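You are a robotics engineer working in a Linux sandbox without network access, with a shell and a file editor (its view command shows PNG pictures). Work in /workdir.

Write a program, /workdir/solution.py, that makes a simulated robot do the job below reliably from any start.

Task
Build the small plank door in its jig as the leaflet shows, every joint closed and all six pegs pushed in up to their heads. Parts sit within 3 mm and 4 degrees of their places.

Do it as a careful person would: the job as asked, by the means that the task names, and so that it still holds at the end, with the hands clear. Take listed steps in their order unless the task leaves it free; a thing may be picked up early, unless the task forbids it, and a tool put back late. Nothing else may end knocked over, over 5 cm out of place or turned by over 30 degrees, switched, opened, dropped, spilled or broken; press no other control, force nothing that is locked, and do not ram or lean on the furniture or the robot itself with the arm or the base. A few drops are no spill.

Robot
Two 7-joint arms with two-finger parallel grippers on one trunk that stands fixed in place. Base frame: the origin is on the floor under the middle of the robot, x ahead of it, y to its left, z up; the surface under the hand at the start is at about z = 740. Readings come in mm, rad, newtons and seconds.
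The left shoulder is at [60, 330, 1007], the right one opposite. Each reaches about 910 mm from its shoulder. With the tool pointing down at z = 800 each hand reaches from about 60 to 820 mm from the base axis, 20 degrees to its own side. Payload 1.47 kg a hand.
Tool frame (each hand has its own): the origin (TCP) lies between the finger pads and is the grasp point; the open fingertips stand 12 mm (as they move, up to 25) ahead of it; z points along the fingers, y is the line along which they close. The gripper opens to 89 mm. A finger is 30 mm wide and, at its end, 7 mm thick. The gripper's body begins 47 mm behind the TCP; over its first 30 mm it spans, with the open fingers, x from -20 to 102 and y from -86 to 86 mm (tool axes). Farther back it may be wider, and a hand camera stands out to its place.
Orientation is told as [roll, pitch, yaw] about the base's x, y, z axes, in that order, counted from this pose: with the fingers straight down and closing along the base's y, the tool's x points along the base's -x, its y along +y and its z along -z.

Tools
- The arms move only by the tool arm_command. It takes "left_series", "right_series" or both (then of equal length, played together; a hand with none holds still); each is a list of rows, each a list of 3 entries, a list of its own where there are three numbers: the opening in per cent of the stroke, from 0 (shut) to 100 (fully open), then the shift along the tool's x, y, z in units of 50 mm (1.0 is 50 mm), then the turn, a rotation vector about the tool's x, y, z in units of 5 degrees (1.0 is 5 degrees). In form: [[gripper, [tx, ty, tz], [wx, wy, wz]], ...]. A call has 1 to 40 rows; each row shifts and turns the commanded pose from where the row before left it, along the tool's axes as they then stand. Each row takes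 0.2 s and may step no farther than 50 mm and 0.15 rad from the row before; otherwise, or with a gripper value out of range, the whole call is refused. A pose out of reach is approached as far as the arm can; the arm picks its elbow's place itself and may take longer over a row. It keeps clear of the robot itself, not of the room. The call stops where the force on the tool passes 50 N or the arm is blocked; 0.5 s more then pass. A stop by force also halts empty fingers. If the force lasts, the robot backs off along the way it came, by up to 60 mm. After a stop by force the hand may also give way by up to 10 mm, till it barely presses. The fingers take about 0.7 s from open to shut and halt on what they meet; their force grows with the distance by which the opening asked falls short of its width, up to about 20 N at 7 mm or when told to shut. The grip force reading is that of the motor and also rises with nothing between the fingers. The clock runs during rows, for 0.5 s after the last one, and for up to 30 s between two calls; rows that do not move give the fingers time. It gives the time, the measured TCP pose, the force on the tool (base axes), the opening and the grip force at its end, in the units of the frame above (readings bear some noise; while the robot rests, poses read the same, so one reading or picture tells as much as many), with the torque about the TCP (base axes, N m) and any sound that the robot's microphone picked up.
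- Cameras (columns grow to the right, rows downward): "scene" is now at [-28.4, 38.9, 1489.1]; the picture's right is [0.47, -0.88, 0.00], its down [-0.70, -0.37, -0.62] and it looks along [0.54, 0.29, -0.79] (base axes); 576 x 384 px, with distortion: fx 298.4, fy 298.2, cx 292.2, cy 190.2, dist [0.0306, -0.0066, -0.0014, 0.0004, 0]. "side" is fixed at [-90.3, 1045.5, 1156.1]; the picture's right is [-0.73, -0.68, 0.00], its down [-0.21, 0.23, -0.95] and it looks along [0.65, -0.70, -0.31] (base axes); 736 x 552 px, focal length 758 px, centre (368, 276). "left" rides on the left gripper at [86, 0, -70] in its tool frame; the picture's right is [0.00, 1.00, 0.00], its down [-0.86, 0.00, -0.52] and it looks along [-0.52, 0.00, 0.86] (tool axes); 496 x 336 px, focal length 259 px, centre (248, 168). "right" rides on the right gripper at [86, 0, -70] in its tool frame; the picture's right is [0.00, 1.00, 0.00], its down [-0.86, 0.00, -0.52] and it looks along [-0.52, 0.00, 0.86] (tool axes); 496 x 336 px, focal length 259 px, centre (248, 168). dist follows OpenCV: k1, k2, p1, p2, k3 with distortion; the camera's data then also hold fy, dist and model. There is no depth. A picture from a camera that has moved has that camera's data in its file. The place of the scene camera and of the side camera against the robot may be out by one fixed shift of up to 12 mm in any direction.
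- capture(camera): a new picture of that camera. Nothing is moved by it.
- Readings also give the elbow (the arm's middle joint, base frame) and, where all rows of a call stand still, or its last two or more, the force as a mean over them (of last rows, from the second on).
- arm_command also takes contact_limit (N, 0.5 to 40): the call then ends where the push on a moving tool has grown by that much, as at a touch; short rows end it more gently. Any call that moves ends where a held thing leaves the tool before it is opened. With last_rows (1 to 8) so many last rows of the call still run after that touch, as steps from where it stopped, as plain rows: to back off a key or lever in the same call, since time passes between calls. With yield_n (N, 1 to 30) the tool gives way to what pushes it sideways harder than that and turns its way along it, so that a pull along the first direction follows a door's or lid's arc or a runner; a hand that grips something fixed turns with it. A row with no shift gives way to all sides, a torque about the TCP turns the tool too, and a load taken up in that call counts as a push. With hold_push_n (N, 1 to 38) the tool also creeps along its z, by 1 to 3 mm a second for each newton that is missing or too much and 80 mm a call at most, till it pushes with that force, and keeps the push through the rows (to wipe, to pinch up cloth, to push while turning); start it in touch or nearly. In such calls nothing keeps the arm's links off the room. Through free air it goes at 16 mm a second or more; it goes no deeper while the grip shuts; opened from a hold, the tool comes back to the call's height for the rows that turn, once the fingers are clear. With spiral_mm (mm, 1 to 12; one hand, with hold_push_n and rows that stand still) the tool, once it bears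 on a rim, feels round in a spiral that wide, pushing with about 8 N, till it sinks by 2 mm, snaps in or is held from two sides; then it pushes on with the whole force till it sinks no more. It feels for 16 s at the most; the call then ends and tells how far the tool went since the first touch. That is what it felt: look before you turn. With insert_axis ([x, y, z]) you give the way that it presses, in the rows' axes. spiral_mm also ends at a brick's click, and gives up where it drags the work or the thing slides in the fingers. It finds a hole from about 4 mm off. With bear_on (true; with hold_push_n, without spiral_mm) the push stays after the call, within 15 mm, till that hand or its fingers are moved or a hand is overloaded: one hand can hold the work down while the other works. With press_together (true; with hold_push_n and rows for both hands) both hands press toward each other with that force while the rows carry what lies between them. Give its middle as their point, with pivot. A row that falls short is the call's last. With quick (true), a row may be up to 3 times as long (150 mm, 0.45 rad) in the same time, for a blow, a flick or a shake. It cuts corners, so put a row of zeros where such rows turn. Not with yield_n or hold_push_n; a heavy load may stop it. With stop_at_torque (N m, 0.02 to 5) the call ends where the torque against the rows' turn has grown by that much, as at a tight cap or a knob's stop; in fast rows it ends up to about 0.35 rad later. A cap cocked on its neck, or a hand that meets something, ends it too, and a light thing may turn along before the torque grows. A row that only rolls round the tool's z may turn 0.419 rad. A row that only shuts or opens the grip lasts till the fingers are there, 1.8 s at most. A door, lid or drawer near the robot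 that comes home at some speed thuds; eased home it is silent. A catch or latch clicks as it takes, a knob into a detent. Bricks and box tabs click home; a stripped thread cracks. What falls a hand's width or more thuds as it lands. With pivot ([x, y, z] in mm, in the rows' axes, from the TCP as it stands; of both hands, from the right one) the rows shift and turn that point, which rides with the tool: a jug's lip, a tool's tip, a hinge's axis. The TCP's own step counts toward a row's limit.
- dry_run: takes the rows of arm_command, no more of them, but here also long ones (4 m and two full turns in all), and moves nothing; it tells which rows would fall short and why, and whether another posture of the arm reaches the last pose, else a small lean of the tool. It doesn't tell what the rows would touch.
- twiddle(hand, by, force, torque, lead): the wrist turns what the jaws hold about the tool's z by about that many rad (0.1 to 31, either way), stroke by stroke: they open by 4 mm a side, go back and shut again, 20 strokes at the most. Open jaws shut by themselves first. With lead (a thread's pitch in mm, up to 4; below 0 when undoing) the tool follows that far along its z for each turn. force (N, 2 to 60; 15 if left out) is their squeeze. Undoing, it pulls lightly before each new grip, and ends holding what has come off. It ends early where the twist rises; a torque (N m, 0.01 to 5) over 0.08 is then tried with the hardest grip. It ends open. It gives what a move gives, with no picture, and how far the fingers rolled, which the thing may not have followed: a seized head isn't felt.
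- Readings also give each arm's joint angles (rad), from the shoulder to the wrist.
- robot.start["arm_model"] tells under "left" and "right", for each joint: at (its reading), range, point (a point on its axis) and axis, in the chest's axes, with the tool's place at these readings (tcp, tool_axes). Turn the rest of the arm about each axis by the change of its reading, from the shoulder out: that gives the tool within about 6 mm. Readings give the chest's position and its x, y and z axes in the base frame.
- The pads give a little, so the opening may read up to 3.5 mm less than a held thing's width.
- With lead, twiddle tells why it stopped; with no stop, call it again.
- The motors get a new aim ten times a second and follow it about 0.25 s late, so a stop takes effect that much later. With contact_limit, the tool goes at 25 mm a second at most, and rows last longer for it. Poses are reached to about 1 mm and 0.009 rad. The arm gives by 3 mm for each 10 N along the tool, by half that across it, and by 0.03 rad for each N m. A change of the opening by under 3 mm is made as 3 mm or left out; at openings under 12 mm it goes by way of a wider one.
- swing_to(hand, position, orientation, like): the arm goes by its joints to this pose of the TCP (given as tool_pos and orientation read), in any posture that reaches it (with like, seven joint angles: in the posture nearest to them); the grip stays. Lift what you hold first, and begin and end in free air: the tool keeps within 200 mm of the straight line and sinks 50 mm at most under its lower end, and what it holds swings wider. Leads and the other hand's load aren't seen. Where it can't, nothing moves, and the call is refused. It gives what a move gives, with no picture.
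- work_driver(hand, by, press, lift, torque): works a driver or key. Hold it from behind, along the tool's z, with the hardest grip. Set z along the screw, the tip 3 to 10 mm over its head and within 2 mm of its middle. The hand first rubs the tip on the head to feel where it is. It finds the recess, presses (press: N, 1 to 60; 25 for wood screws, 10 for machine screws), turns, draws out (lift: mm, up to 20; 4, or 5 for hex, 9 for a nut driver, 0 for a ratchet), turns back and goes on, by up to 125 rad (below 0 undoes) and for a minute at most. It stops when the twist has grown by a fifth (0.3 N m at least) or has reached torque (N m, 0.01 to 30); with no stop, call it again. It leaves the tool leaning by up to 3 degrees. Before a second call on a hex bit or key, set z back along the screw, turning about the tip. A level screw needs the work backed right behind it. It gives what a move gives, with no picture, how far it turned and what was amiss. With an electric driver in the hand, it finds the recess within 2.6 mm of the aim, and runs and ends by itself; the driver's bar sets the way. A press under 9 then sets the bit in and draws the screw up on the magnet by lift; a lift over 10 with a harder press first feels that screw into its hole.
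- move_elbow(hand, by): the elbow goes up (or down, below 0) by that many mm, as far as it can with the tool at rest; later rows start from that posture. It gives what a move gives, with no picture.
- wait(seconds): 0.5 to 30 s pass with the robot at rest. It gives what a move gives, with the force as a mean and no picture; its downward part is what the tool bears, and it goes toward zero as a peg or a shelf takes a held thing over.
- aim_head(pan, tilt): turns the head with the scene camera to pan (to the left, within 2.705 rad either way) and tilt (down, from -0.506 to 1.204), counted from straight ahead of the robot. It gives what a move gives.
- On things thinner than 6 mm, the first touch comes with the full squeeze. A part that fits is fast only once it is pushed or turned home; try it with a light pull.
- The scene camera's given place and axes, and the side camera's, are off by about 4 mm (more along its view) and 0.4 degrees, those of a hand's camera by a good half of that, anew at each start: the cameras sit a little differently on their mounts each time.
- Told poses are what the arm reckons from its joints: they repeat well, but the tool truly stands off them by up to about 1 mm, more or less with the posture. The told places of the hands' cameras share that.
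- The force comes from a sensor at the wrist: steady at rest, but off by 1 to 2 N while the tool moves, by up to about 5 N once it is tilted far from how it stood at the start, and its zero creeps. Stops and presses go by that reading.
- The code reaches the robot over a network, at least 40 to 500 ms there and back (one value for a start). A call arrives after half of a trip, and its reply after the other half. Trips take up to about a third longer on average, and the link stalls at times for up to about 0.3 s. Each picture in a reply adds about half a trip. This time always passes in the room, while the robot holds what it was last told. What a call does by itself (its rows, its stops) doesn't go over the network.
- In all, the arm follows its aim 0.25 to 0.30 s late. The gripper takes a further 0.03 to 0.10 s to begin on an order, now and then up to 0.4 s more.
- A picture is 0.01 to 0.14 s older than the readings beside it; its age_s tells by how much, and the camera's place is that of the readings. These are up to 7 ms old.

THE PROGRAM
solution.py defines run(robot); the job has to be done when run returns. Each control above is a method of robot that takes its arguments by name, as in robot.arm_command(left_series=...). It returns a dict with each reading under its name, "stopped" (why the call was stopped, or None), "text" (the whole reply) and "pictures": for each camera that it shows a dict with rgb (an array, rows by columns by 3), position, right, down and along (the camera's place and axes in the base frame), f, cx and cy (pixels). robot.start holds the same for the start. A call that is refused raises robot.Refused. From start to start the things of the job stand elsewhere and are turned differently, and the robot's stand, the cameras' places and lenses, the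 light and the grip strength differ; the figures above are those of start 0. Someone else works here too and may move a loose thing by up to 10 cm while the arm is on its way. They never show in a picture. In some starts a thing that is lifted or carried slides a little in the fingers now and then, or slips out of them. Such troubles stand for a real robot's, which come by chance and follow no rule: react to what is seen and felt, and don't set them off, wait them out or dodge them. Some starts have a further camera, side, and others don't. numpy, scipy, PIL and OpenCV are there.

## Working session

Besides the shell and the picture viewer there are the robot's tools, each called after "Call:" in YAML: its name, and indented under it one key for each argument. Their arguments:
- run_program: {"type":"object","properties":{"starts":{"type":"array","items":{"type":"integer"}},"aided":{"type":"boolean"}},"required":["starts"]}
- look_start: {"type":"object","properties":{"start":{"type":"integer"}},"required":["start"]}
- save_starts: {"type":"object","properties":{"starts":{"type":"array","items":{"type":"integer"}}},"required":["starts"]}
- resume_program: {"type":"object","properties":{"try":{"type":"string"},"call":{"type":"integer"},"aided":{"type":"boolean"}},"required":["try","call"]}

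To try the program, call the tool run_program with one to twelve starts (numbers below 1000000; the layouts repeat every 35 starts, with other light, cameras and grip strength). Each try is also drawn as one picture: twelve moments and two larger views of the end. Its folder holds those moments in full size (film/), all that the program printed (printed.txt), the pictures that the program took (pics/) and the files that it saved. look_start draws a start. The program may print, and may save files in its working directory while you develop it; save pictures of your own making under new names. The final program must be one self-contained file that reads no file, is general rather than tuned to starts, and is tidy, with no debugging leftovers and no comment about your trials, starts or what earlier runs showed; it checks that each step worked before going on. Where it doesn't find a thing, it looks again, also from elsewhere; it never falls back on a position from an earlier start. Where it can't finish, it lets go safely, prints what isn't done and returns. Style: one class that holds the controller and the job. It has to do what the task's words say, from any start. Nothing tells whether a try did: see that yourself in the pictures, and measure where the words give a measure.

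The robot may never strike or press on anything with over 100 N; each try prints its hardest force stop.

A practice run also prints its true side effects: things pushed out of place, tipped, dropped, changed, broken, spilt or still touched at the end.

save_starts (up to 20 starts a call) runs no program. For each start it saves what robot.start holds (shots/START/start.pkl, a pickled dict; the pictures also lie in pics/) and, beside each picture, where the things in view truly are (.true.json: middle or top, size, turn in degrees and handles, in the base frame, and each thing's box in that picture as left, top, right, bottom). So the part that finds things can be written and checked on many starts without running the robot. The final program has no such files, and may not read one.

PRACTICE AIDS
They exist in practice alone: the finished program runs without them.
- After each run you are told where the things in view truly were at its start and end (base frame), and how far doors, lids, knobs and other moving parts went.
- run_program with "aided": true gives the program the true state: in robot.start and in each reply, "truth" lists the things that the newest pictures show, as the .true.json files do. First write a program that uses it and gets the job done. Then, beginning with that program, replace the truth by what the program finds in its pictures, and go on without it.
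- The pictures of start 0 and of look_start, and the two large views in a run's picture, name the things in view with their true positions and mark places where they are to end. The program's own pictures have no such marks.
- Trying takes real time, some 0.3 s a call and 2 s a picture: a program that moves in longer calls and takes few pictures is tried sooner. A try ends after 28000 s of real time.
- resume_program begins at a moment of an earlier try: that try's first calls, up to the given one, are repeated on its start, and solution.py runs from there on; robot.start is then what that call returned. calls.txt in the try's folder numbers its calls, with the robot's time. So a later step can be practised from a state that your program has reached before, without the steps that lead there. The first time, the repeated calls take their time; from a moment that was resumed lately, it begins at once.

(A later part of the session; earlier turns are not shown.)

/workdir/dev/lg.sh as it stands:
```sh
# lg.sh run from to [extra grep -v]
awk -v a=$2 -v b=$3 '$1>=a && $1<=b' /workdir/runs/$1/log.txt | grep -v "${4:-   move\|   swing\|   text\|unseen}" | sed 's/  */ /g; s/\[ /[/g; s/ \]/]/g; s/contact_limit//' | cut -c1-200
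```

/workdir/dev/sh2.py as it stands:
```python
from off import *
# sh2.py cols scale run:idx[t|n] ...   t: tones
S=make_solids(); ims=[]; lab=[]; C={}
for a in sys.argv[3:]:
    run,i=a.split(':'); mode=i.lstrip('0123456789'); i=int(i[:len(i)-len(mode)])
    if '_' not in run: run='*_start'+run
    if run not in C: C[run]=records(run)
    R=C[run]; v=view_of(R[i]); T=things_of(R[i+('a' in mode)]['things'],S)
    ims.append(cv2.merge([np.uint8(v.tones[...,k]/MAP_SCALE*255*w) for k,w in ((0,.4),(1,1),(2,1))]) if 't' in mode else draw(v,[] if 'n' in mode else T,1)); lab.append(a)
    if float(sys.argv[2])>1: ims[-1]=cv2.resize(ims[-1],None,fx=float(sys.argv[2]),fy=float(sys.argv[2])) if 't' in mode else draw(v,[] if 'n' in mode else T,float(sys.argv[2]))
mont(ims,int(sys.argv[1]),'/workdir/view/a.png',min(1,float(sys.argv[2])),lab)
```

View /workdir/runs/018_start38/film.png

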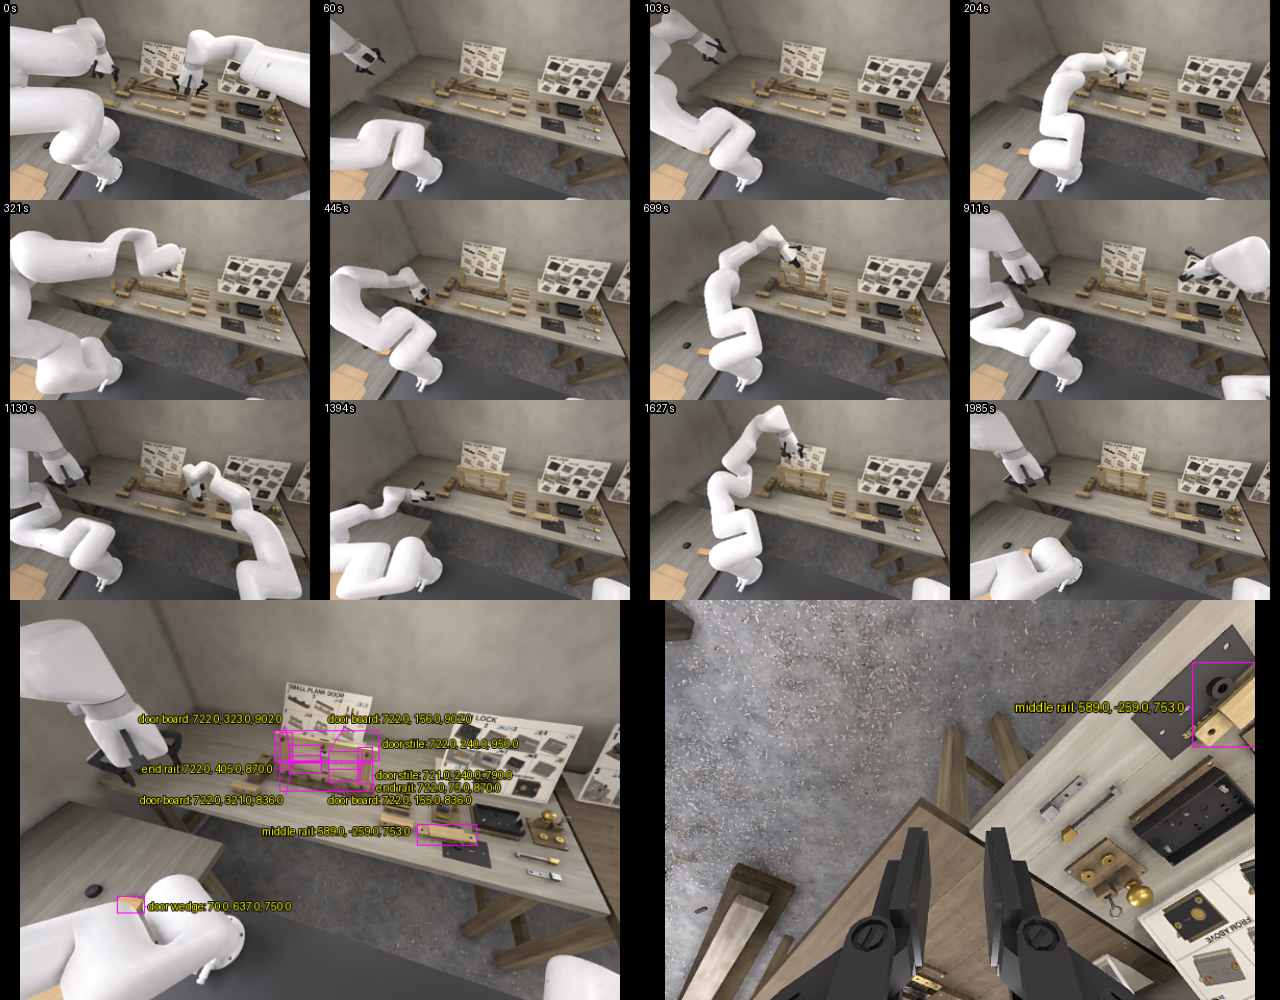

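```bash
cd /workdir; sh dev/lg.sh 018_start38 700 960 '   swing\|   text\|unseen' | cut -c1-190 | head -150
```

```text
 700 track board 40 [0.72 0.58 0.58 0.24 0.27 0.5 0.44 0.36 0.21 0.16 0.13 0.18 0.57 0.49 0.49 0.5 0.47 0.21 0.13 0.18 0.08 0.29 0.17 0.05 0.1 0.29 0.14 0.09 0.21 0.14 0.03 0.02 0. 0.04] [72
 700 inspect board [0.11 -0.2 -0.16 0.15 0.03 -0.25] [0.52 0.02]
 700 CHECKPOINT 260 view 68
 702 move [648.21 -25.87 864.39] miss [0.1 -0.77 -0.14 -0.09 0.04 0.09] F [0.9 0.2 -0.3] [-0.06 0.09 -0.07] 88.8 [-0.46 1.13 1.26 1.75 -1.64 0.68 -0.01]
 703 view 68
 706 move [663.46 -66.21 871.51] miss [-0.05 -0.36 -0.29 -0.1 -0.08 -0.15] F [0.6 0.6 0.1] [-0.1 0.08 -0.03] 88.8 [-0.03 1.15 1.18 1.17 -1.13 1.17 1.15]
 706 view 69
 707 track board 65 [0.72] [701.91 -79.53 780.94] [0.08 0.1 1.34 -0.23 0.2 -0.21]
 708 PLAN board at [702. -80. 781.] -> [721. 326. 835.] cost 3.6 ease 0.58 w 8/22 pick [-40. 0. 90.] home [-40. -0. 90.] short 80 grip [-0. -49. 43.] n30
 711 move [444.4 95.34 1129.09] miss [-0.18 -0.74 -0.25 -0.1 -0.08 -0.15] F [0.3 0.6 0.] [-0.1 0.03 -0.03] 88.8 [-1.1 0.79 2.18 1.9 -0.75 1.51 1.24]
 715 move [702.04 -128.96 883.5] miss [0.46 -0.74 -0.14 0.14 0.06 -0.06] F [1.7 1.2 -2.1] [-0.37 0.2 -0.17] 70.0 [0.12 1.32 1.08 0.75 -0.46 1. -1.01]
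 715 view 70
 715 track board 26 [0.69] [702.08 -79.56 780.92] [0.17 -0.02 -0.01 0.01 0.04 -0.01]
 716 move [702.04 -128.96 883.5] miss [0.12 -0.84 0.11 0.14 0.06 -0.06] F [1.5 0.8 -2.] [-0.32 0.18 -0.15] 21.5 [0.11 1.32 1.08 0.75 -0.46 1. -1.01]
 717 move [702.23 -129. 823.47] miss [-0.62 -0.63 0.43 0.1 0.05 -0.07] F [1.8 0.9 -2.] [-0.33 0.2 -0.17] 21.5 {'': 8} [0.12 1.4 1.05 0.77 -0.46 0.92 -1.06]
 718 view 71
 719 move [702.23 -129. 823.47] miss [-0.76 -0.63 0.44 0.1 0.05 -0.07] F [2.2 1.1 -2.] [-0.35 0.23 -0.21] 8.0 [0.12 1.4 1.05 0.77 -0.46 0.92 -1.06]
 722 move [702.23 -129.04 898.51] miss [-0.15 -0.83 0.25 0.1 0.05 -0.07] F [1.5 1.1 -2.2] [-0.36 0.19 -0.16] 8.0 {'': 25} [0.13 1.3 1.06 0.72 -0.43 1.03 -1.02]
 722 view 72
 727 move [711.14 277.04 1075.22] miss [0.48 -0.44 -0.02 0.08 0.13 0.05] F [1.8 1. -2.5] [-0.37 0.21 -0.18] 8.0 [-0.59 1.04 1.29 0.76 -0.32 1.63 -1.32]
 727 view 73
 729 move [721.1 276.23 1051.22] miss [0.82 0.3 -0.25 0.08 0.13 0.05] F [1.8 0.9 -2.4] [-0.35 0.2 -0.17] 8.0 {'': 5} [-0.57 1.08 1.27 0.75 -0.33 1.61 -1.35]
 730 view 74
 730 move [721.1 276.23 1049.22] miss [0.37 0.5 0.29 0.08 0.13 0.05] F [1.9 0.9 -2.2] [-0.32 0.22 -0.18] 8.0 {'': 8} [-0.57 1.08 1.27 0.76 -0.33 1.6 -1.35]
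 733 move [721.1 276.23 1038.22] miss [0.23 0.1 0.3 0.08 0.07 0.05] F [1.8 1.1 -2.3] [-0.38 0.21 -0.18] 8.0 {'': 5} [-0.61 1.08 1.27 0.82 -0.33 1.56 -1.35]
 733 probe 166 [0. 0. 0.] True level 159.1
 736 move [721.1 276.23 1012.22] miss [0.54 -0.1 0.55 0.17 0.19 0.] F [1.9 0.8 -2.2] [-0.34 0.21 -0.18] 8.0 {'': 12} [-0.67 1.11 1.31 0.93 -0.37 1.49 -1.35]
 736 view 75
 738 move [721.1 276.23 1010.46] miss [0.52 -0.1 -0.04 0.1 0.13 0.09] F [1.9 1. -2.4] [-0.38 0.21 -0.18] 8.0 {'': 8} [-0.67 1.11 1.31 0.94 -0.37 1.49 -1.35]
 740 move [721.1 276.23 999.22] miss [0.32 -0.4 0.5 0.11 0.13 0.] F [2.2 1.2 -2.3] [-0.39 0.25 -0.22] 8.0 {'': 5} [-0.69 1.12 1.31 0.97 -0.38 1.46 -1.35]
 740 probe 127 [0. 0. 0.] True level 120.3
 745 move [721.1 276.23 963.22] miss [-10.46 0.49 13.12 -0.29 -0.21 -0.13] F [1.5 1. -1.1] [-0.42 0.2 -0.19] 8.0 {'': 12} stopped in row 14 (left hand): the force on the tool changed [-0.72 
 748 move [721.5 276.7 1012.4] miss [-0.03 -0.4 -0.42 0. 0. -0.] F [1.9 1.1 -2.9] [-0.33 0.22 -0.19] 8.0 {'': 25} [-0.68 1.1 1.3 0.95 -0.35 1.47 -1.36]
 748 view 76
 750 move [719.1 276.23 1010.22] miss [-0.24 -0.2 -0.22 0.02 0.19 0.18] F [2.4 0.8 -3.2] [-0.35 0.12 -0.18] 8.0 {'': 8} [-0.68 1.1 1.29 0.96 -0.35 1.47 -1.35]
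 753 move [719.1 276.23 999.22] miss [0.49 -0.1 -0.01 0.22 0.13 0.22] F [2.3 0.9 -3.] [-0.32 0.22 -0.21] 8.0 {'': 5} [-0.69 1.1 1.29 0.99 -0.35 1.45 -1.36]
 753 probe 127 [-2. -0. 0.] True level 119.8
 757 move [719.1 276.23 963.22] miss [-10.41 -0.66 13.3 -0.25 -0.04 0.09] F [2. 1.2 -1.3] [-0.39 0.21 -0.19] 8.0 {'': 12} stopped in row 14 (left hand): the force on the tool changed [-0.73 
 760 move [718.4 276.8 1012.26] miss [-0.58 0.5 -0.55 0.63 0.29 0.] F [1.7 0.9 -3.1] [-0.35 0.15 -0.14] 8.0 {'': 25} [-0.66 1.09 1.27 0.93 -0.34 1.49 -1.36]
 760 view 77
 762 move [723.1 276.23 1010.41] miss [-0.24 0.1 -0.86 0.5 0.24 0.09] F [1.9 0.9 -2.6] [-0.33 0.22 -0.18] 8.0 {'': 8} [-0.64 1.1 1.26 0.89 -0.34 1.5 -1.36]
 765 move [723.1 276.23 999.22] miss [-0.62 0.5 -0.4 0.42 0.24 0.18] F [1.8 1.1 -2.8] [-0.32 0.22 -0.17] 8.0 {'': 5} [-0.65 1.11 1.26 0.93 -0.34 1.48 -1.37]
 765 probe 127 [2. 0. 0.] True level 120.3
 769 move [723.1 276.23 963.22] miss [-10.63 0.63 13.12 0.25 0.01 0.05] F [1.8 1.1 -1.3] [-0.37 0.24 -0.2] 8.0 {'': 12} stopped in row 14 (left hand): the force on the tool changed [-0.68 1.
 772 move [723.8 276.5 1012.21] miss [-0.48 -0.5 -0.67 -0.02 0.11 -0.04] F [1.8 1.1 -3.] [-0.35 0.22 -0.19] 8.0 {'': 25} [-0.64 1.09 1.25 0.9 -0.32 1.5 -1.37]
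 772 view 78
 773 move [721.1 278.73 1010.22] miss [-1.1 -0.6 -0.29 0.3 0.13 -0.09] F [1.8 0.8 -3.] [-0.35 0.2 -0.17] 8.0 {'': 8} [-0.66 1.09 1.25 0.93 -0.32 1.48 -1.37]
 777 move [721.1 278.73 999.22] miss [-0.29 -0.4 -0.79 0.28 0.13 0.] F [2.1 1.1 -2.9] [-0.35 0.23 -0.2] 8.0 {'': 5} [-0.68 1.09 1.25 0.97 -0.32 1.46 -1.38]
 777 probe 127 [-0. 2.5 0.] True level 119.7
 780 move [721.1 278.73 963.22] miss [-11.31 -0.12 12.03 -0.12 -0.04 -0.26] F [2.1 0.7 -1.2] [-0.4 0.21 -0.19] 8.0 {'': 12} stopped in row 14 (left hand): the force on the tool changed [-0.7
 783 move [720.9 277.8 1012.26] miss [0.73 -0.2 -0.25 0.12 0.46 0.13] F [2. 0.9 -2.6] [-0.3 0.23 -0.19] 8.0 {'': 25} [-0.66 1.07 1.24 0.94 -0.31 1.48 -1.38]
 784 view 79
 785 move [721.11 273.73 1010.22] miss [0.1 -0.11 -0.33 0.37 0.36 0.18] F [2.1 1. -2.8] [-0.3 0.24 -0.19] 8.0 {'': 8} [-0.65 1.08 1.23 0.93 -0.3 1.48 -1.37]
 788 move [721.11 273.73 999.22] miss [0.55 0.2 -0.09 0.42 0.36 0.18] F [2. 1.2 -2.8] [-0.35 0.23 -0.18] 8.0 {'': 5} [-0.66 1.08 1.23 0.96 -0.31 1.46 -1.38]
 788 probe 127 [0. -2.5 0.] True level 119.9
 791 move [721.11 273.73 963.22] miss [-9.39 -0.34 14.15 0.02 0.07 0.18] F [2.1 1.1 -0.9] [-0.36 0.25 -0.19] 8.0 {'': 12} stopped in row 14 (left hand): the force on the tool changed [-0.7 1
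 794 move [720.8 275.6 1012.16] miss [-1.12 0.2 -1.78 0.06 0.06 0.] F [2. 1.1 -2.9] [-0.35 0.22 -0.18] 8.0 {'': 25} [-0.65 1.06 1.22 0.95 -0.29 1.47 -1.38]
 794 view 80
 795 move [718.6 279.23 1010.22] miss [-1.08 -0. -0.15 -0.07 0.07 0.09] F [2.4 0.6 -2.6] [-0.33 0.16 -0.18] 8.0 {'': 8} [-0.68 1.06 1.23 0.97 -0.28 1.46 -1.38]
 799 move [718.6 279.23 999.22] miss [-0.34 -0.3 0.21 -0.03 0.07 0.18] F [2.1 0.8 -3.1] [-0.32 0.16 -0.18] 8.0 {'': 5} [-0.69 1.07 1.22 1. -0.28 1.44 -1.39]
 799 probe 127 [-2.5 3. 0.] True level 120.4
 803 move [718.6 279.23 963.22] miss [-10.9 0.58 11.97 -0.36 -0.16 -0.04] F [2.1 0.7 -1.2] [-0.4 0.2 -0.18] 8.0 {'': 12} stopped in row 14 (left hand): the force on the tool changed [-0.72 1
 805 move [719.1 278.6 1012.35] miss [-0.23 -0.1 0.12 0.51 0.28 0.35] F [1.9 1. -3.] [-0.34 0.22 -0.19] 8.0 {'': 25} [-0.66 1.05 1.21 0.95 -0.27 1.47 -1.38]
 806 view 81
 808 move [723.61 273.23 1010.71] miss [-0.16 -1.02 0.75 0.55 0.07 -0.04] F [1.5 1.3 -0.9] [-0.46 0.23 -0.16] 8.0 {'': 8} [-0.63 1.07 1.2 0.9 -0.27 1.49 -1.39]
 810 move [723.61 273.23 999.22] miss [-8.13 -0.67 9.21 0.43 0.07 -0.04] F [2.1 0.9 -1.3] [-0.41 0.24 -0.2] 8.0 {'': 5} stopped in row 7 (left hand): the force on the tool changed [-0.62 1.0
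 810 probe 127 [2.5 -3. 0.] False level 132.3
 811 move [723. 272.9 1017.5] miss [0.54 0.2 0.45 0. 0.06 0.] F [2.2 1.3 -2.7] [-0.34 0.26 -0.21] 8.0 {'': 25} [-0.61 1.06 1.19 0.88 -0.27 1.51 -1.39]
 812 view 82
 813 move [723.6 279.23 1015.61] miss [0.61 -0.4 -0.16 -0.07 0.24 0.09] F [1.6 1.2 -3.] [-0.34 0.29 -0.2] 8.0 {'': 8} [-0.64 1.06 1.2 0.9 -0.27 1.49 -1.39]
 816 move [723.6 279.23 999.22] miss [-7.85 -0.08 9.83 -0.19 0.13 0.09] F [1.8 1.2 -1.4] [-0.41 0.25 -0.18] 8.0 {'': 5} stopped in row 9 (left hand): the force on the tool changed [-0.64 1.0
 816 probe 127 [2.5 3. 0.] False level 132.7
 817 move [723.5 279.5 1017.8] miss [0.46 -0.2 -0.4 0.07 0.11 -0.09] F [2.2 1. -2.9] [-0.34 0.25 -0.2] 8.0 {'': 25} [-0.63 1.06 1.19 0.9 -0.27 1.49 -1.39]
 818 view 83
 819 move [718.61 273.23 1015.41] miss [-0.46 -0.01 0.51 0.28 0.13 -0.13] F [2.1 1.2 -2.1] [-0.37 0.09 -0.14] 8.0 {'': 8} [-0.65 1.05 1.2 0.94 -0.26 1.48 -1.39]
 822 move [718.61 273.23 999.22] miss [-7.72 0.64 9.82 0.32 0.07 -0.04] F [2.4 0.9 -1.3] [-0.38 0.19 -0.2] 8.0 {'': 5} stopped in row 10 (left hand): the force on the tool changed [-0.65 1.0
 822 probe 127 [-2.5 -3. 0.] False level 132.5
 823 move [719.3 273.6 1017.7] miss [0.21 -0.5 -0.09 0.15 0.06 0.09] F [2. 1.2 -2.9] [-0.35 0.23 -0.19] 8.0 {'': 25} [-0.64 1.05 1.19 0.93 -0.26 1.49 -1.39]
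 824 view 84
 825 move [716.6 276.22 1015.61] miss [0.48 -0.1 -0.14 -0.26 0.13 0.18] F [2.8 1.3 -2.4] [-0.42 0.12 -0.2] 8.0 {'': 8} [-0.68 1.03 1.2 0.99 -0.25 1.45 -1.39]
 828 move [716.6 276.22 999.22] miss [-8.08 0.3 9.65 -0.15 0.13 0.18] F [2.5 0.8 -1.5] [-0.37 0.13 -0.19] 8.0 {'': 5} stopped in row 10 (left hand): the force on the tool changed [-0.68 1.04
 828 probe 127 [-4.5 -0.01 0.] False level 132.7
 829 move [716.9 276.2 1017.8] miss [0.46 -0.8 -0.4 0.1 0.11 0.09] F [1.9 1.2 -2.8] [-0.34 0.19 -0.15] 8.0 {'': 25} [-0.67 1.03 1.2 0.98 -0.25 1.46 -1.38]
 830 view 85
 832 move [725.6 276.24 1015.41] miss [0.66 -1.6 -0.37 -0.19 -0.16 0.09] F [1.2 1.2 -2.9] [-0.32 0.26 -0.15] 8.0 {'': 8} [-0.63 1.06 1.19 0.91 -0.25 1.48 -1.4]
 834 move [725.6 276.24 999.22] miss [-7.85 -0.26 9.71 -0.27 -0.21 0.05] F [1.7 0.8 -1.5] [-0.38 0.29 -0.2] 8.0 {'': 5} stopped in row 9 (left hand): the force on the tool changed [-0.63 1.0
 834 probe 127 [4.5 0.01 0.] False level 132.3
 836 move [725.3 276.5 1017.7] miss [-0.14 -0.2 -0.77 0.02 0.06 -0.09] F [2. 0.9 -2.8] [-0.33 0.28 -0.22] 8.0 {'': 25} [-0.62 1.06 1.18 0.89 -0.25 1.49 -1.4]
 836 view 86
 838 move [721.09 282.23 1015.06] miss [-0.33 -0.49 -0.75 0.18 0.24 -0.35] F [2.2 0.1 -2.6] [-0.44 0.24 -0.22] 8.0 {'': 8} [-0.64 1.05 1.18 0.91 -0.25 1.49 -1.41]
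 840 move [721.09 282.23 999.22] miss [-8.76 -0.16 9.21 0.12 0.13 -0.35] F [1.9 0.2 -1.3] [-0.42 0.19 -0.16] 8.0 {'': 5} stopped in row 8 (left hand): the force on the tool changed [-0.65 1.
 840 probe 127 [-0.01 6. 0.] False level 132.8
 841 move [720.9 281.4 1017.9] miss [0.71 0.3 -0.06 0.06 0.11 -0.] F [1.8 0.4 -3.3] [-0.43 0.21 -0.17] 8.0 {'': 25} [-0.64 1.05 1.18 0.9 -0.25 1.5 -1.41]
 842 view 87
 844 move [721.11 270.23 1015.61] miss [0.61 0.39 0.62 0.14 0.41 0.31] F [2. 2.2 -2.8] [-0.17 0.26 -0.2] 8.0 {'': 8} [-0.63 1.04 1.18 0.93 -0.24 1.48 -1.38]
 847 move [721.11 270.23 999.22] miss [-7.25 0.23 10.21 0.12 0.13 0.26] F [2.3 1.4 -1.6] [-0.3 0.23 -0.2] 8.0 {'': 5} stopped in row 10 (left hand): the force on the tool changed [-0.64 1.04
 847 probe 127 [0.01 -6. 0.] False level 132.6
 848 move [721.4 271.2 1017.7] miss [-0.22 -0.1 -0.05 -0.07 -0. 0.09] F [2.1 0.9 -2.9] [-0.32 0.25 -0.21] 8.0 {'': 25} [-0.63 1.04 1.18 0.92 -0.24 1.48 -1.39]
 848 SETBACK the board doesn't enter its place
 850 move [721.4 271.2 1062.7] miss [0.16 0.4 -0.51 0.02 -0. 0.04] F [2. 0.9 -2.9] [-0.31 0.24 -0.2] 8.0 {'': 15} [-0.51 1.04 1.15 0.69 -0.23 1.63 -1.36]
 855 move [702.04 -128.96 898.5] miss [-0.79 0.26 0.26 -0.22 -0.05 -0.1] F [2. 1. -2.3] [-0.36 0.24 -0.19] 8.0 [0.15 1.27 0.97 0.73 -0.32 1. -1.05]
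 859 move [702.04 -128.96 804.56] miss [-12.91 0.46 14.81 -0.11 -0.34 -0.1] F [1.5 1.4 -1.3] [-0.36 0.23 -0.19] 8.0 {'': 10} stopped in row 35 (left hand): the force on the tool changed [0.1
 860 move [702.5 -129.3 824.2] miss [0.97 -0.3 -0.23 0.12 0.28 0.13] F [2. 0.9 -2.] [-0.33 0.24 -0.19] 12.8 [0.14 1.36 0.94 0.78 -0.32 0.89 -1.1]
 861 move [702.5 -129.09 824.02] miss [0.7 -0.3 -0.23 0.12 0.28 0.13] F [2. 1.1 -2.] [-0.35 0.22 -0.19] 22.0 [0.14 1.36 0.94 0.78 -0.32 0.89 -1.1]
 862 move [702.5 -129.09 874.02] miss [-0.1 -1.1 -0.51 0.12 0.28 0.13] F [1.9 1. -2.1] [-0.36 0.23 -0.2] 22.0 {'': 15} [0.14 1.29 0.94 0.77 -0.3 0.96 -1.07]
 862 CHECKPOINT 350 view 88
 864 move [662.76 -25.35 872.19] miss [0.06 -0.23 -0.08 0.15 0.26 -0.13] F [1.5 0.9 -0.1] [-0.16 0.19 -0.14] 88.8 [-0.09 0.73 0.69 1.71 -0.65 0.34 -0.85]
 865 view 88
 868 move [657.61 -48.08 864.86] miss [0.65 -0.34 -0.25 -0.07 0.1 -0.34] F [1.3 0.8 0.1] [-0.13 0.17 -0.1] 88.8 [0.2 0.71 0.43 1.55 -0.28 0.54 0.53]
 869 view 89
 869 track board 59 [0.76] [702.89 -78.44 780.7] [0.4 1.52 0.13 0.3 0.01 -0.07]
 870 PLAN board at [703. -78. 781.] -> [721. 326. 835.] cost 3.6 ease 0.60 w 8/22 pick [-40. 0. 90.] home [-40. -0. 90.] short 80 grip [-0. -49. 43.] n30
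 872 move [702.85 -127.8 883.34] miss [0.62 -1.14 -1.37 0.19 0.27 0.09] F [2.2 0.8 -2.1] [-0.35 0.25 -0.21] 70.0 [0.15 1.27 0.93 0.76 -0.28 0.98 -1.07]
 873 view 90
 873 track board 26 [0.59] [702.66 -78.45 780.68] [-0.23 -0.01 -0.02 0.01 -0.05 -0.08]
 874 move [702.85 -127.8 883.34] miss [0.04 -0.44 -1.45 0.06 0.27 0.18] F [2.1 1. -2.4] [-0.39 0.25 -0.2] 22.0 [0.15 1.27 0.92 0.75 -0.28 0.98 -1.07]
 876 move [702.51 -127.82 823.32] miss [-0.13 -0.51 -0.13 0.11 0.26 0.28] F [2. 1.1 -2.] [-0.36 0.23 -0.19] 22.0 {'': 8} [0.15 1.35 0.9 0.79 -0.28 0.89 -1.11]
 877 view 91
 878 move [702.51 -127.82 823.32] miss [-0.38 -0.51 0.18 0.07 0.26 0.19] F [2.3 1.1 -2.] [-0.34 0.24 -0.21] 8.0 [0.15 1.35 0.9 0.79 -0.28 0.89 -1.12]
 882 move [702.51 -127.82 898.32] miss [-0.41 -0.31 -0.1 0.07 0.26 0.19] F [2.3 1.1 -2.6] [-0.4 0.26 -0.22] 8.0 {'': 25} [0.16 1.25 0.91 0.73 -0.26 1. -1.07]
 882 view 92
 888 move [711.14 277.06 1074.48] miss [-1.71 0.46 1.35 0.18 0.2 -0.22] F [2.1 1.1 -2.1] [-0.36 0.25 -0.2] 8.0 [-0.53 0.97 1.08 0.73 -0.14 1.63 -1.4]
 888 view 93
 890 move [721.1 276.25 1050.48] miss [-1.43 0.8 1.19 0.18 0.2 -0.22] F [2.2 0.8 -2.2] [-0.32 0.26 -0.21] 8.0 {'': 5} [-0.52 1.01 1.06 0.73 -0.15 1.6 -1.41]
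 891 view 94
 892 move [721.1 276.25 1050.48] miss [-1.14 0.6 0.52 0.18 0.2 -0.22] F [2. 1. -2.1] [-0.33 0.23 -0.19] 8.0 {'': 8} [-0.52 1.01 1.06 0.73 -0.15 1.6 -1.42]
 895 move [721.1 276.25 1037.48] miss [-1.49 0.2 1.26 0.22 0.2 -0.26] F [2. 1. -2.5] [-0.39 0.24 -0.19] 8.0 {'': 5} [-0.56 1. 1.06 0.81 -0.14 1.55 -1.42]
 895 probe 166 [0. 0. 0.] True level 161.1
 898 move [721.1 276.25 1011.48] miss [0.5 0.09 0.57 0.18 0.2 -0.22] F [2.3 1. -2.7] [-0.39 0.26 -0.21] 8.0 {'': 12} [-0.62 1.02 1.11 0.93 -0.18 1.47 -1.43]
 898 view 95
 899 move [721.1 276.25 1009.78] miss [0.77 0.19 0.41 0.18 0.2 -0.22] F [2.4 1. -2.1] [-0.35 0.28 -0.23] 8.0 {'': 8} [-0.62 1.02 1.11 0.93 -0.18 1.47 -1.43]
 901 move [721.1 276.25 998.48] miss [0.44 0.59 0.65 0.18 0.2 -0.22] F [2.3 1.2 -2.5] [-0.41 0.28 -0.21] 8.0 {'': 5} [-0.64 1.02 1.1 0.97 -0.18 1.44 -1.44]
 901 probe 127 [0. 0. 0.] True level 120.4
 905 move [721.1 276.25 962.48] miss [0.22 0.39 1.38 0.18 0.2 -0.22] F [2.4 1. -2.] [-0.32 0.27 -0.22] 8.0 {'': 12} [-0.67 1.04 1.09 1.06 -0.19 1.35 -1.47]
 906 move [721.1 276.25 958.48] miss [-0.15 0.7 0.42 0.18 0.2 -0.22] F [2.2 1.2 -2.4] [-0.4 0.28 -0.21] 8.0 {'': 12} [-0.67 1.04 1.09 1.07 -0.19 1.34 -1.47]
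 906 home level 80.6 short 80
 908 move [721.1 276.25 958.48] miss [-0.21 0.7 0.5 0.18 0.2 -0.22] F [2.3 1. -1.9] [-0.35 0.26 -0.21] 22.0 [-0.67 1.04 1.09 1.07 -0.19 1.34 -1.47]
 912 move [721.1 276.25 1079.48] miss [-0.78 0.1 -1.65 0.07 0.2 -0.22] F [2.2 0.9 -2.2] [-0.37 0.26 -0.2] 22.0 {'': 15} [-0.37 1.06 1.03 0.43 -0.18 1.76 -1.4]
 914 move [458.88 172.1 1129.09] miss [-0.62 0.12 -0.36 -0.15 0.32 0.04] F [2.2 1. -2.2] [-0.36 0.26 -0.21] 22.0 [-1.89 0.57 2.21 2.05 0.21 1.2 -1.27]
 919 move [614.41 396.73 923.39] miss [0.22 -0.5 -0.38 -0.09 0.04 -0.13] F [2.4 -0.2 -0.9] [-0.08 0.1 -0.15] 88.8 [-0.57 0.14 0.28 2.24 1.57 0.66 -2.17]
 919 view 96
 921 move [597.79 281.83 1129.09] miss [-0.2 0.19 -0.59 -0.12 0.14 -0.07] F [2.6 0.1 -1.4] [-0.13 0.08 -0.18] 88.8 [-0.54 -0.31 0.44 2.2 1.21 0.69 -1.24]
 928 move [611.9 313.63 945.48] miss [0.19 -0.29 -0.33 -0.07 0.06 0.03] F [1.2 -0.2 0.7] [0. 0.21 0.03] 88.8 [-1.51 0.5 1.55 2.31 -1.74 0.44 0.58]
 929 view 97
 929 FAILTRACK middle rail 128 [0.08 0.01] [721.44 240.47 869.73] [0.24 -0.09 -0.16 0.04 -0.08 0.04]
 930 track end rail 263 [0.67] [721.03 405.25 870.] [0.3 0.79 -0.11 0. 0.17 0.37]
 930 track board 40 [0.73 0.69 0.65 0.21 0.26 0.06 0.41 0.39 0.43 0.14 0.16 0.2 0.33 0.32 0.29 0.37 0.4 0.19 0.17 0.19 0.16 0.36 0.24 0.13 0.11 0.23 0.18 0.21 0.13 0.12 0.06 0.07 0.01 0.06] 
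 930 inspect board [0.28 0. 0.2 -0.07 0.06 0.09] [0.43 0.29]
 930 CHECKPOINT 390 view 98
 936 move [652.33 -60.37 847.3] miss [0.66 -0.15 -0.59 -0.16 -0.17 0.06] F [1.3 0. 0.1] [-0.02 0.15 -0.02] 88.8 [-0.15 0.99 1.05 1.7 -1.97 0.87 1.49]
```

```bash
cd /workdir/dev; python3 sh2.py 3 1 018_start38:73 018_start38:75 018_start38:77 018_start38:80 018_start38:82 018_start38:87
```

```text
(no output)
```

View /workdir/view/a.png

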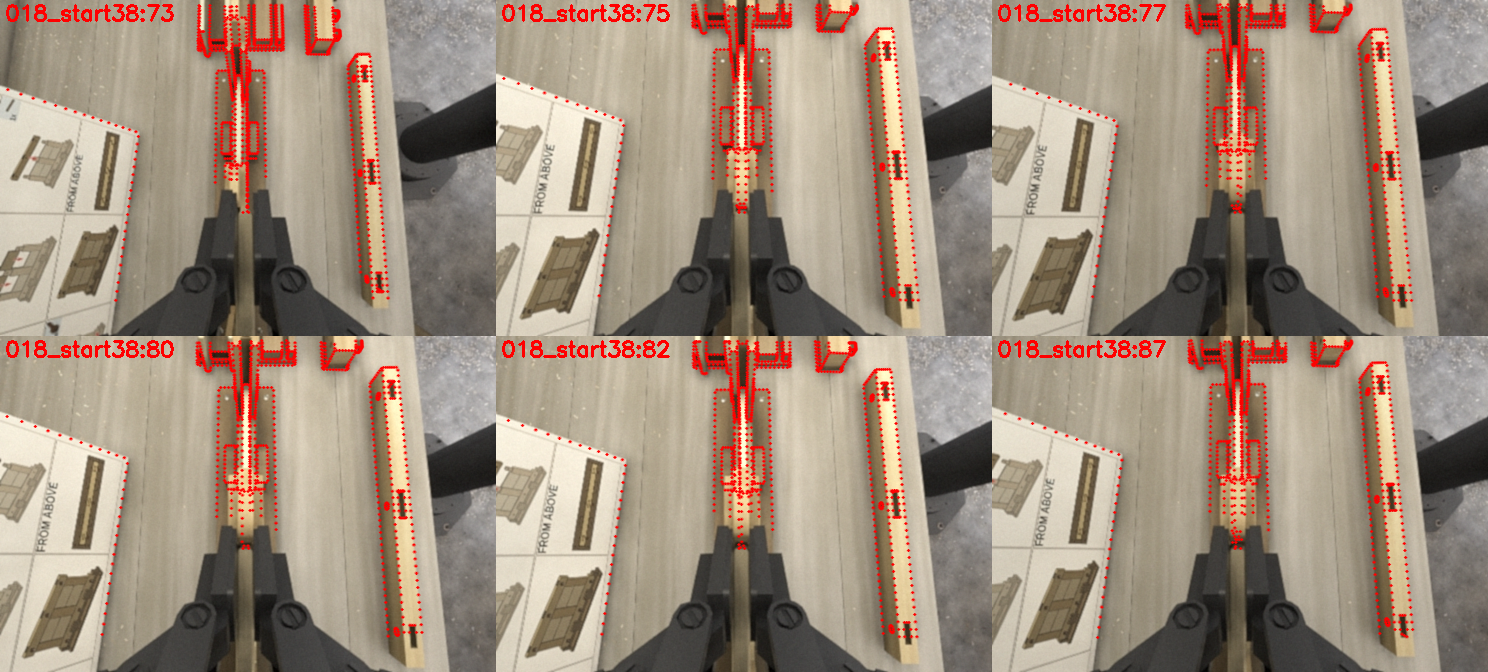

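```bash
cd /workdir/dev; cat p3.py
```

```text
# ---------------------------------------------------------------- the parts

SIDES = (-1, 1)
HOLE_RADIUS = 4.5
BOARD_SLOTS = [(x, 0, 41) for x in (-60, -20, 20, 60)]
PEG_SLOTS = [(-8, y, 27) for y in (-38, 0, 38)]
ROLLS = [turn(X * angle) for angle in (0, -0.5, 0.5)]
JOINTS = (-165.0, 0.0, 165.0)       # along a stile


HANDLES = {                         # where a part can be held: a box, the axis across which, and how unwelcome
    "stile": [(block(22, 400, 40), 0, 0), (block(22, 400, 40), 2, 0.5)],
    "end rail": [(block(22, 40, 120), 1, 0), (block(22, 40, 120), 0, 0.2), (block(7.8, 25.8, 196), 1, 0.5)],
    "middle rail": [(block(22, 50, 120), 1, 0), (block(22, 50, 120), 0, 0.2), (block(7.8, 35.8, 196), 1, 0.5)],
    "board": [(block(8, 30, 64), 0, 0), (block(8, 130, 64), 0, 1), (block(6, 50, 66), 2, 0.5)],
    "peg": [(block((-22, -8), 12, 12), 1, 0)],
}


def stile_solid():
    pieces = [block((4.3 * s, 11 * s), 400, 40) for s in SIDES]
    pieces += [block(8.6, (178.3 * s, 200 * s), 40) for s in SIDES]
    pieces += [block(8.6, (18.3 * s, 151.7 * s), (-20, 13)) for s in SIDES]
    return make_solid("stile", pieces, [np.array([11.0 * s, y, -3]) for s in SIDES for y in JOINTS])


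def rail_solid(name, width, core):
    pieces = [block((4.6 * s, 11 * s), width, 120) for s in SIDES] + [block(9.2, core, 120)]
    pieces.append(np.r_[block(7.8, width - 14.2, 192), block(4.5, width - 18, 198)])
    return make_solid(name, pieces, [np.array([3.9 * s, 0, 83.0 * t]) for s in SIDES for t in SIDES])


def jig_solid():
    pieces = [block(84, 444, (0, 14)), block(23, 402, (14, 30))]
    pieces += [np.r_[block((11.5 * s, 28 * s), (63 * t, 113 * t), (14, 49)),
                     block((14.5 * s, 28 * s), (63 * t, 113 * t), (54, 54))] for s in SIDES for t in SIDES]
    pieces += [np.r_[block(32, (200.7 * t, 218 * t), (14, 47)), block(32, (203.7 * t, 218 * t), (52, 52))]
               for t in SIDES]
    return make_solid("jig", pieces)


def make_solids():
    rack = [block(156, 100, (0, 8))] + [block(np.clip((x - 15.2, x + 15.2), -75, 75), 90, (8, 24))
                                        for x in (-80, -40, 0, 40, 80)]
    shank = [(x, radius * np.cos(a), radius * np.sin(a))
             for x, radius in ((-8, 4), (18, 4), (22, 2.6)) for a in np.radians(np.arange(15, 360, 30))]
    solids = [
        stile_solid(), jig_solid(), rail_solid("end rail", 40, (-20, 13)), rail_solid("middle rail", 50, 36),
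        make_solid("board", [np.r_[block(8, 129, 63), block(5, 132, 66)]]),
        make_solid("peg", [block((-22, -8), 11.5, 11.5), np.array(shank)], spacing=1.8),
        make_solid("peg block", [block(32, 116, (6, 42)), block(40, 116, (0, 6))]),
        make_solid("stand", [block(164, 72, (0, 6)), block(148, 56, (6, 46))]),
        make_solid("rack", rack),
        make_solid("full rack", rack + [block(8, 132, 66) + slot for slot in BOARD_SLOTS]),
        make_solid("leaflet", [np.r_[block((0, 190), 420, (0, 0)), block((148, 150), 420, (258, 258))]], spacing=6),
    ]
    for s in solids:
        s.fixed = s.name not in HANDLES
        s.wooden = {"leaflet": 0, "full rack": 0.7, "board": 0.3}.get(s.name, 1)
        s.boxes = s.pieces if s.fixed else [block(*zip(s.low, s.high))]
        s.doubts = {"stile": FLIPS[:2], "end rail": FLIPS[:2], "peg": ROLLS}.get(s.name, FLIPS[:1])
        s.core = s.inner
        if s.name == "peg":
            s.inner = (s.skin[:, :3] - 1.5 * s.skin[:, 3:])[::2]
            s.core = s.inner[s.inner[:, 0] < -11]
        if "rail" in s.name:
            s.boxes = [block(22, 2 * s.high[1], 120)]
        if s.name == "leaflet":
            s.boxes = [block((0, 190), 420, (0, 1))]
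        s.grips = [grip for handle in HANDLES.get(s.name, ()) for grip in make_grips(s, *handle)]
    return {solid.name: solid for solid in solids}


def make_grips(solid, box, axis, price):
    """Holds on a box across one axis: for each way to turn the tool, its poses in the solid's axes and their faults."""
    low, high = box.min(0), box.max(0)
    width, across = (high - low)[axis], np.roll(np.eye(3), -axis, axis=0)
    ticks = [np.linspace(a - 10, b + 10, 15) if b - a < 70 else np.linspace(a, b, 13) for a, b in zip(low, high)]
    ticks[axis] = [(low + high)[axis] / 2]
    tips = np.array(list(product(*ticks)))
    pad = np.array(list(product(np.arange(-14, 15, 2), [0], np.arange(-29, 0, 2))))
    weight = 7e-6 * sum(ConvexHull(piece).volume for piece in solid.pieces)
    for side, angle in product(SIDES, np.radians(np.arange(0, 360, 10))):
        ahead = np.cos(angle) * across[1] + np.sin(angle) * across[2]
        tool = frame(np.cross(side * across[0], ahead), side * across[0], ahead, np.zeros(3))
        spots = tips[:, None] + apply(tool, pad)
        touching = ((spots >= low) & (spots <= high)).all(2)
        count = touching.sum(1)
        middle = touching @ pad / np.maximum(count, 1)[:, None]
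        radius = np.sqrt(np.abs(touching @ np.square(pad).sum(1) / np.maximum(count, 1) - np.square(middle).sum(1)) + 1)
        fault = price + 60 / np.maximum(count, 1) + weight * norm(tips + apply(tool, middle), axis=1) / (13 * radius)
        fault += np.maximum(depth_in(solid, tips + apply(tool, MOUNT[:3, 3] - fingertip(width) * Z)) + 40, 0) / 15
        order = [i for i in np.argsort(fault) if count[i] >= 18 and fault[i] < 5]
        yield Record(tool=tool, width=width, origins=tips[order] - fingertip(width) * ahead, faults=fault[order])


# ---------------------------------------------------------------- the hand

OPEN = 88.8
LENS = 0.544                        # the camera's lean toward the fingers
MOUNT = frame(Y, [-np.cos(LENS), 0, -np.sin(LENS)], [-np.sin(LENS), 0, np.cos(LENS)], [86, 0, -70])


def fingertip(width):
    """How far the fingertips stand ahead of the TCP at this opening."""
    return np.interp(width, (0, 22, 40, 50, 62, 75, 89), (24.2, 25, 24, 22.8, 20.5, 17, 12))


@lru_cache(256)
def hand_boxes(width):
    """The gripper, its camera and the wrist as boxes (low and high corner) in tool axes."""
    tip, half = fingertip(width), width / 2
    finger = [((-15, half, tip - 18), (15, half + 7, tip)),
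              ((-15, half, tip - 48), (15, half + 13, tip - 18)),
              ((-15, half - 4, tip - 58), (15, half + 28, tip - 45)),
              ((-12, half - 10, tip - 100), (12, min(half + 52, 87), tip - 55))]
    body = [((-26, -52, -90), (26, 52, -47)), ((-35, -50, -150), (35, 50, -90)),
            ((-57, -18, -119), (-30, 18, -83)), ((-46, -52, -290), (46, 52, -150)),
            ((72, -22, -102), (106, 22, -64)), ((30, -10, -128), (80, 10, -92))]
    return np.sort(np.r_[finger, np.multiply(finger, (1, -1, 1)), body], axis=1)


def hand_extent(pose, width, direction):
    """How far the hand reaches in a direction of the base frame."""
    return (hand_boxes(width) * (direction @ pose[:3, :3])).max(1).sum(1).max() + direction @ pose[:3, 3]


def touching(pose, width, direction, spot):
    """The pose shifted so that the fingertips, coming in that direction, just touch the spot."""
    corners = apply(pose, block(30, width + 14, (0, fingertip(width))))
    ahead = corners @ direction
    return shift(spot - corners[ahead > ahead.max() - 1].mean(0)) @ pose


def hand_room(pose, width, cloud, most=8):
    """How far the hand keeps off the points, up to the most that matters."""
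    low, high = hand_boxes(width).transpose(1, 2, 0)[..., None]
    x, y, z = local = pose[:3, :3].T @ cloud.T - (pose[:3, 3] @ pose[:3, :3])[:, None]
    near = (np.abs(x) < 15 + most) & (z < 25 + most) | (np.abs(x - 25) < 82 + most) & (z < most - 47)
    local = local[:, None, near & (np.abs(y) < 87 + most)]
    return np.maximum(low - local, local - high).max(0).min(initial=most)
```

```bash
cd /workdir; sh dev/lg.sh 018_start54 1130 1500 | cut -c1-170 | head -90; grep -c . runs/018_start54/log.txt; grep "find\|missing" runs/018_start54/log.txt | head -24 | cut -c1-150
```

```text
 1133 view 129
 1136 view 130
 1136 track middle rail 142 [0.68] [672.44 239.3 869.97] [-0.03 -0.36 -0.36 -0.08 -0.12 0.01]
 1136 track end rail 143 [0.68] [672.74 404.89 869.03] [0.25 -0.94 0.26 -0.19 0.18 0.08]
 1137 track stile 357 [0.8 0.79 0.27 0.3 0.18 0.18 0.25 0.25] [672.37 239.89 950.54] [-0.2 -0.31 -0.76 0.14 0.03 -0.2]
 1137 inspect stile [-0.2 0.31 0.76 0.14 -0.03 0.2] [0.97 1.25]
 1137 CHECKPOINT 524 view 131
 1145 view 131
 1150 view 132
 1151 FAILTRACK peg 132 [0.36 0.37 0.46 0.32] [518.74 -119.5 768.36] [-0.87 0.03 0. 27.49 -0. -0.]
 1151 SETBACK the peg isn't where it was
 1151 CHECKPOINT 532 view 133
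 1157 view 133
 1161 view 134
 1169 view 135
 1172 view 136
 1175 view 137
 1178 view 138
 1180 view 139
 1185 find peg 0.11 0.47 [518.71 -118.19 768.49]
 1199 view 140
 1205 view 141
 1215 view 142
 1227 view 143
 1232 view 144
 1235 view 145
 1240 view 146
 1243 view 147
 1247 view 148
 1250 view 149
 1254 view 150
 1261 view 151
 1265 view 152
 1268 view 153
 1272 view 154
 1275 view 155
 1279 view 156
 1283 view 157
 1287 view 158
 1290 view 159
 1294 view 160
 1297 view 161
 1301 view 162
 1305 view 163
 1324 find peg 0.06 0.09 [518.8 -118.02 769.19]
 1340 view 164
 1344 view 165
 1344 track peg 132 [0.61 0.57 0.5] [519.43 -81.12 768.32] [-0.31 0.42 -0.12 -8.93 -0. -0.03]
 1346 PLAN peg at [519. -81. 768.] -> [668. 73. 788.] cost 1.4 ease 1.00 w 12/26 pick [-0. -24. -0.] home [-0. -20. -0.] short 0 grip [-35. 2. 18.] n20
 1353 view 166
 1354 track peg 51 [0.42 0.35] [519.49 -81.11 768.41] [0.08 -0.01 0.08 0. 0.01 -0.]
 1359 view 167
 1359 FAILTRACK peg 51 [0.33 0.26] [519.52 -81.11 768.49] [0.03 -0.01 0.07 0. 0.01 0.]
 1359 SETBACK the peg isn't where it was
 1361 CHECKPOINT 646 view 168
 1364 view 168
 1369 view 169
 1370 track peg 131 [0.46 0.45 0.5 0.41] [520.11 -81.07 768.44] [0.62 0.05 -0.01 36.1 -0. -0.]
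 1372 PLAN peg at [520. -81. 768.] -> [669. 238. 788.] cost 1.6 ease 1.00 w 12/26 pick [-0. -24. -0.] home [-0. -20. -0.] short 0 grip [-34. 2. 14.] n24
 1379 view 170
 1379 FAILTRACK peg 66 [0.34 0.27] [520.12 -81.04 768.46] [0.01 0.03 -0. 0. -0. -0.]
 1379 SETBACK the peg isn't where it was
 1379 CHECKPOINT 655 view 171
 1384 view 171
 1388 view 172
 1391 FAILTRACK peg 132 [0.38 0.37 0.42 0.34] [520.25 -43.48 768.55] [0.43 0.06 0. 25.96 -0. -0.]
 1391 SETBACK the peg isn't where it was
 1391 CHECKPOINT 661 view 173
 1398 view 173
 1401 view 174
 1404 view 175
 1407 view 176
 1415 view 177
 1418 view 178
 1421 view 179
 1434 find peg 0.12 0.37 [519.21 -42.6 769.34]
 1444 view 180
 1447 view 181
 1456 view 182
 1468 view 183
 1474 view 184
 1477 view 185
 1480 view 186
 1484 view 187
 1487 view 188
 1491 view 189
 1493 view 190
 1497 view 191
 1500 view 192
2919
  153   find jig 0.52 0.52 [672.09 238.18 739.46]
  159   find stand 0.57 0.57 [672.59 537.93 739.46]
  168   find peg block 0.50 0.50 [529.12 538.07 739.89]
  176   find peg block 0.49 0.49 [528.63 -81.66 740.02]
  219   find jig 0.72 0.72 [671.58 237.99 741.33]
  224   find stand 0.69 0.69 [672.18 537.85 740.49]
  231   find peg block 0.60 0.60 [527.96 538.1  740.23]
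  241   find peg block 0.57 0.57 [526.69 -81.8  740.2 ]
  266   find full rack 0.67 0.67 [670.69 -82.06 740.79]
  269   find leaflet 0.41 0.41 [842.47 301.68 740.14]
  279   find stile 0.77 0.77 [552.59 238.   761.84]
  286   find stile 0.72 0.72 [454.52 183.75 761.42]
  299   find middle rail 0.66 0.66 [851.73 530.47 817.99]
  319   find end rail 0.73 0.73 [767.06 440.31 752.65]
  329   find end rail 0.71 0.71 [437.98 534.21 752.12]
  339 missing [] mount [ 0.46  0.14 -3.31 -2.14 -3.89  2.38]
 1185   find peg 0.11 0.47 [ 518.71 -118.19  768.49]
 1324   find peg 0.06 0.09 [ 518.8  -118.02  769.19]
 1434   find peg 0.12 0.37 [519.21 -42.6  769.34]
 1557   find peg 0.05 0.13 [519.44 -42.26 769.46]
 2079   find peg 0.12 0.42 [ 518.97 -117.89  768.74]
 2148   find peg 0.06 0.12 [ 519.04 -118.37  769.36]
 2174   find peg 0.12 0.36 [518.5  -42.36 768.14]
 2245   find peg 0.05 0.11 [518.96 -42.61 768.83]
```

```bash
cd /workdir/dev; cat sh2.py; python3 sh2.py 3 1 018_start54:131n 018_start54:132n 018_start54:167n 018_start54:131 018_start54:132 018_start54:167
```

```text
from off import *
# sh2.py cols scale run:idx[t|n] ...   t: tones
S=make_solids(); ims=[]; lab=[]; C={}
for a in sys.argv[3:]:
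    run,i=a.split(':'); mode=i.lstrip('0123456789'); i=int(i[:len(i)-len(mode)])
    if '_' not in run: run='*_start'+run
    if run not in C: C[run]=records(run)
    R=C[run]; v=view_of(R[i]); T=things_of(R[i+('a' in mode)]['things'],S)
    ims.append(cv2.merge([np.uint8(v.tones[...,k]/MAP_SCALE*255*w) for k,w in ((0,.4),(1,1),(2,1))]) if 't' in mode else draw(v,[] if 'n' in mode else T,1)); lab.append(a)
    if float(sys.argv[2])>1: ims[-1]=cv2.resize(ims[-1],None,fx=float(sys.argv[2]),fy=float(sys.argv[2])) if 't' in mode else draw(v,[] if 'n' in mode else T,float(sys.argv[2]))
mont(ims,int(sys.argv[1]),'/workdir/view/a.png',min(1,float(sys.argv[2])),lab)
```

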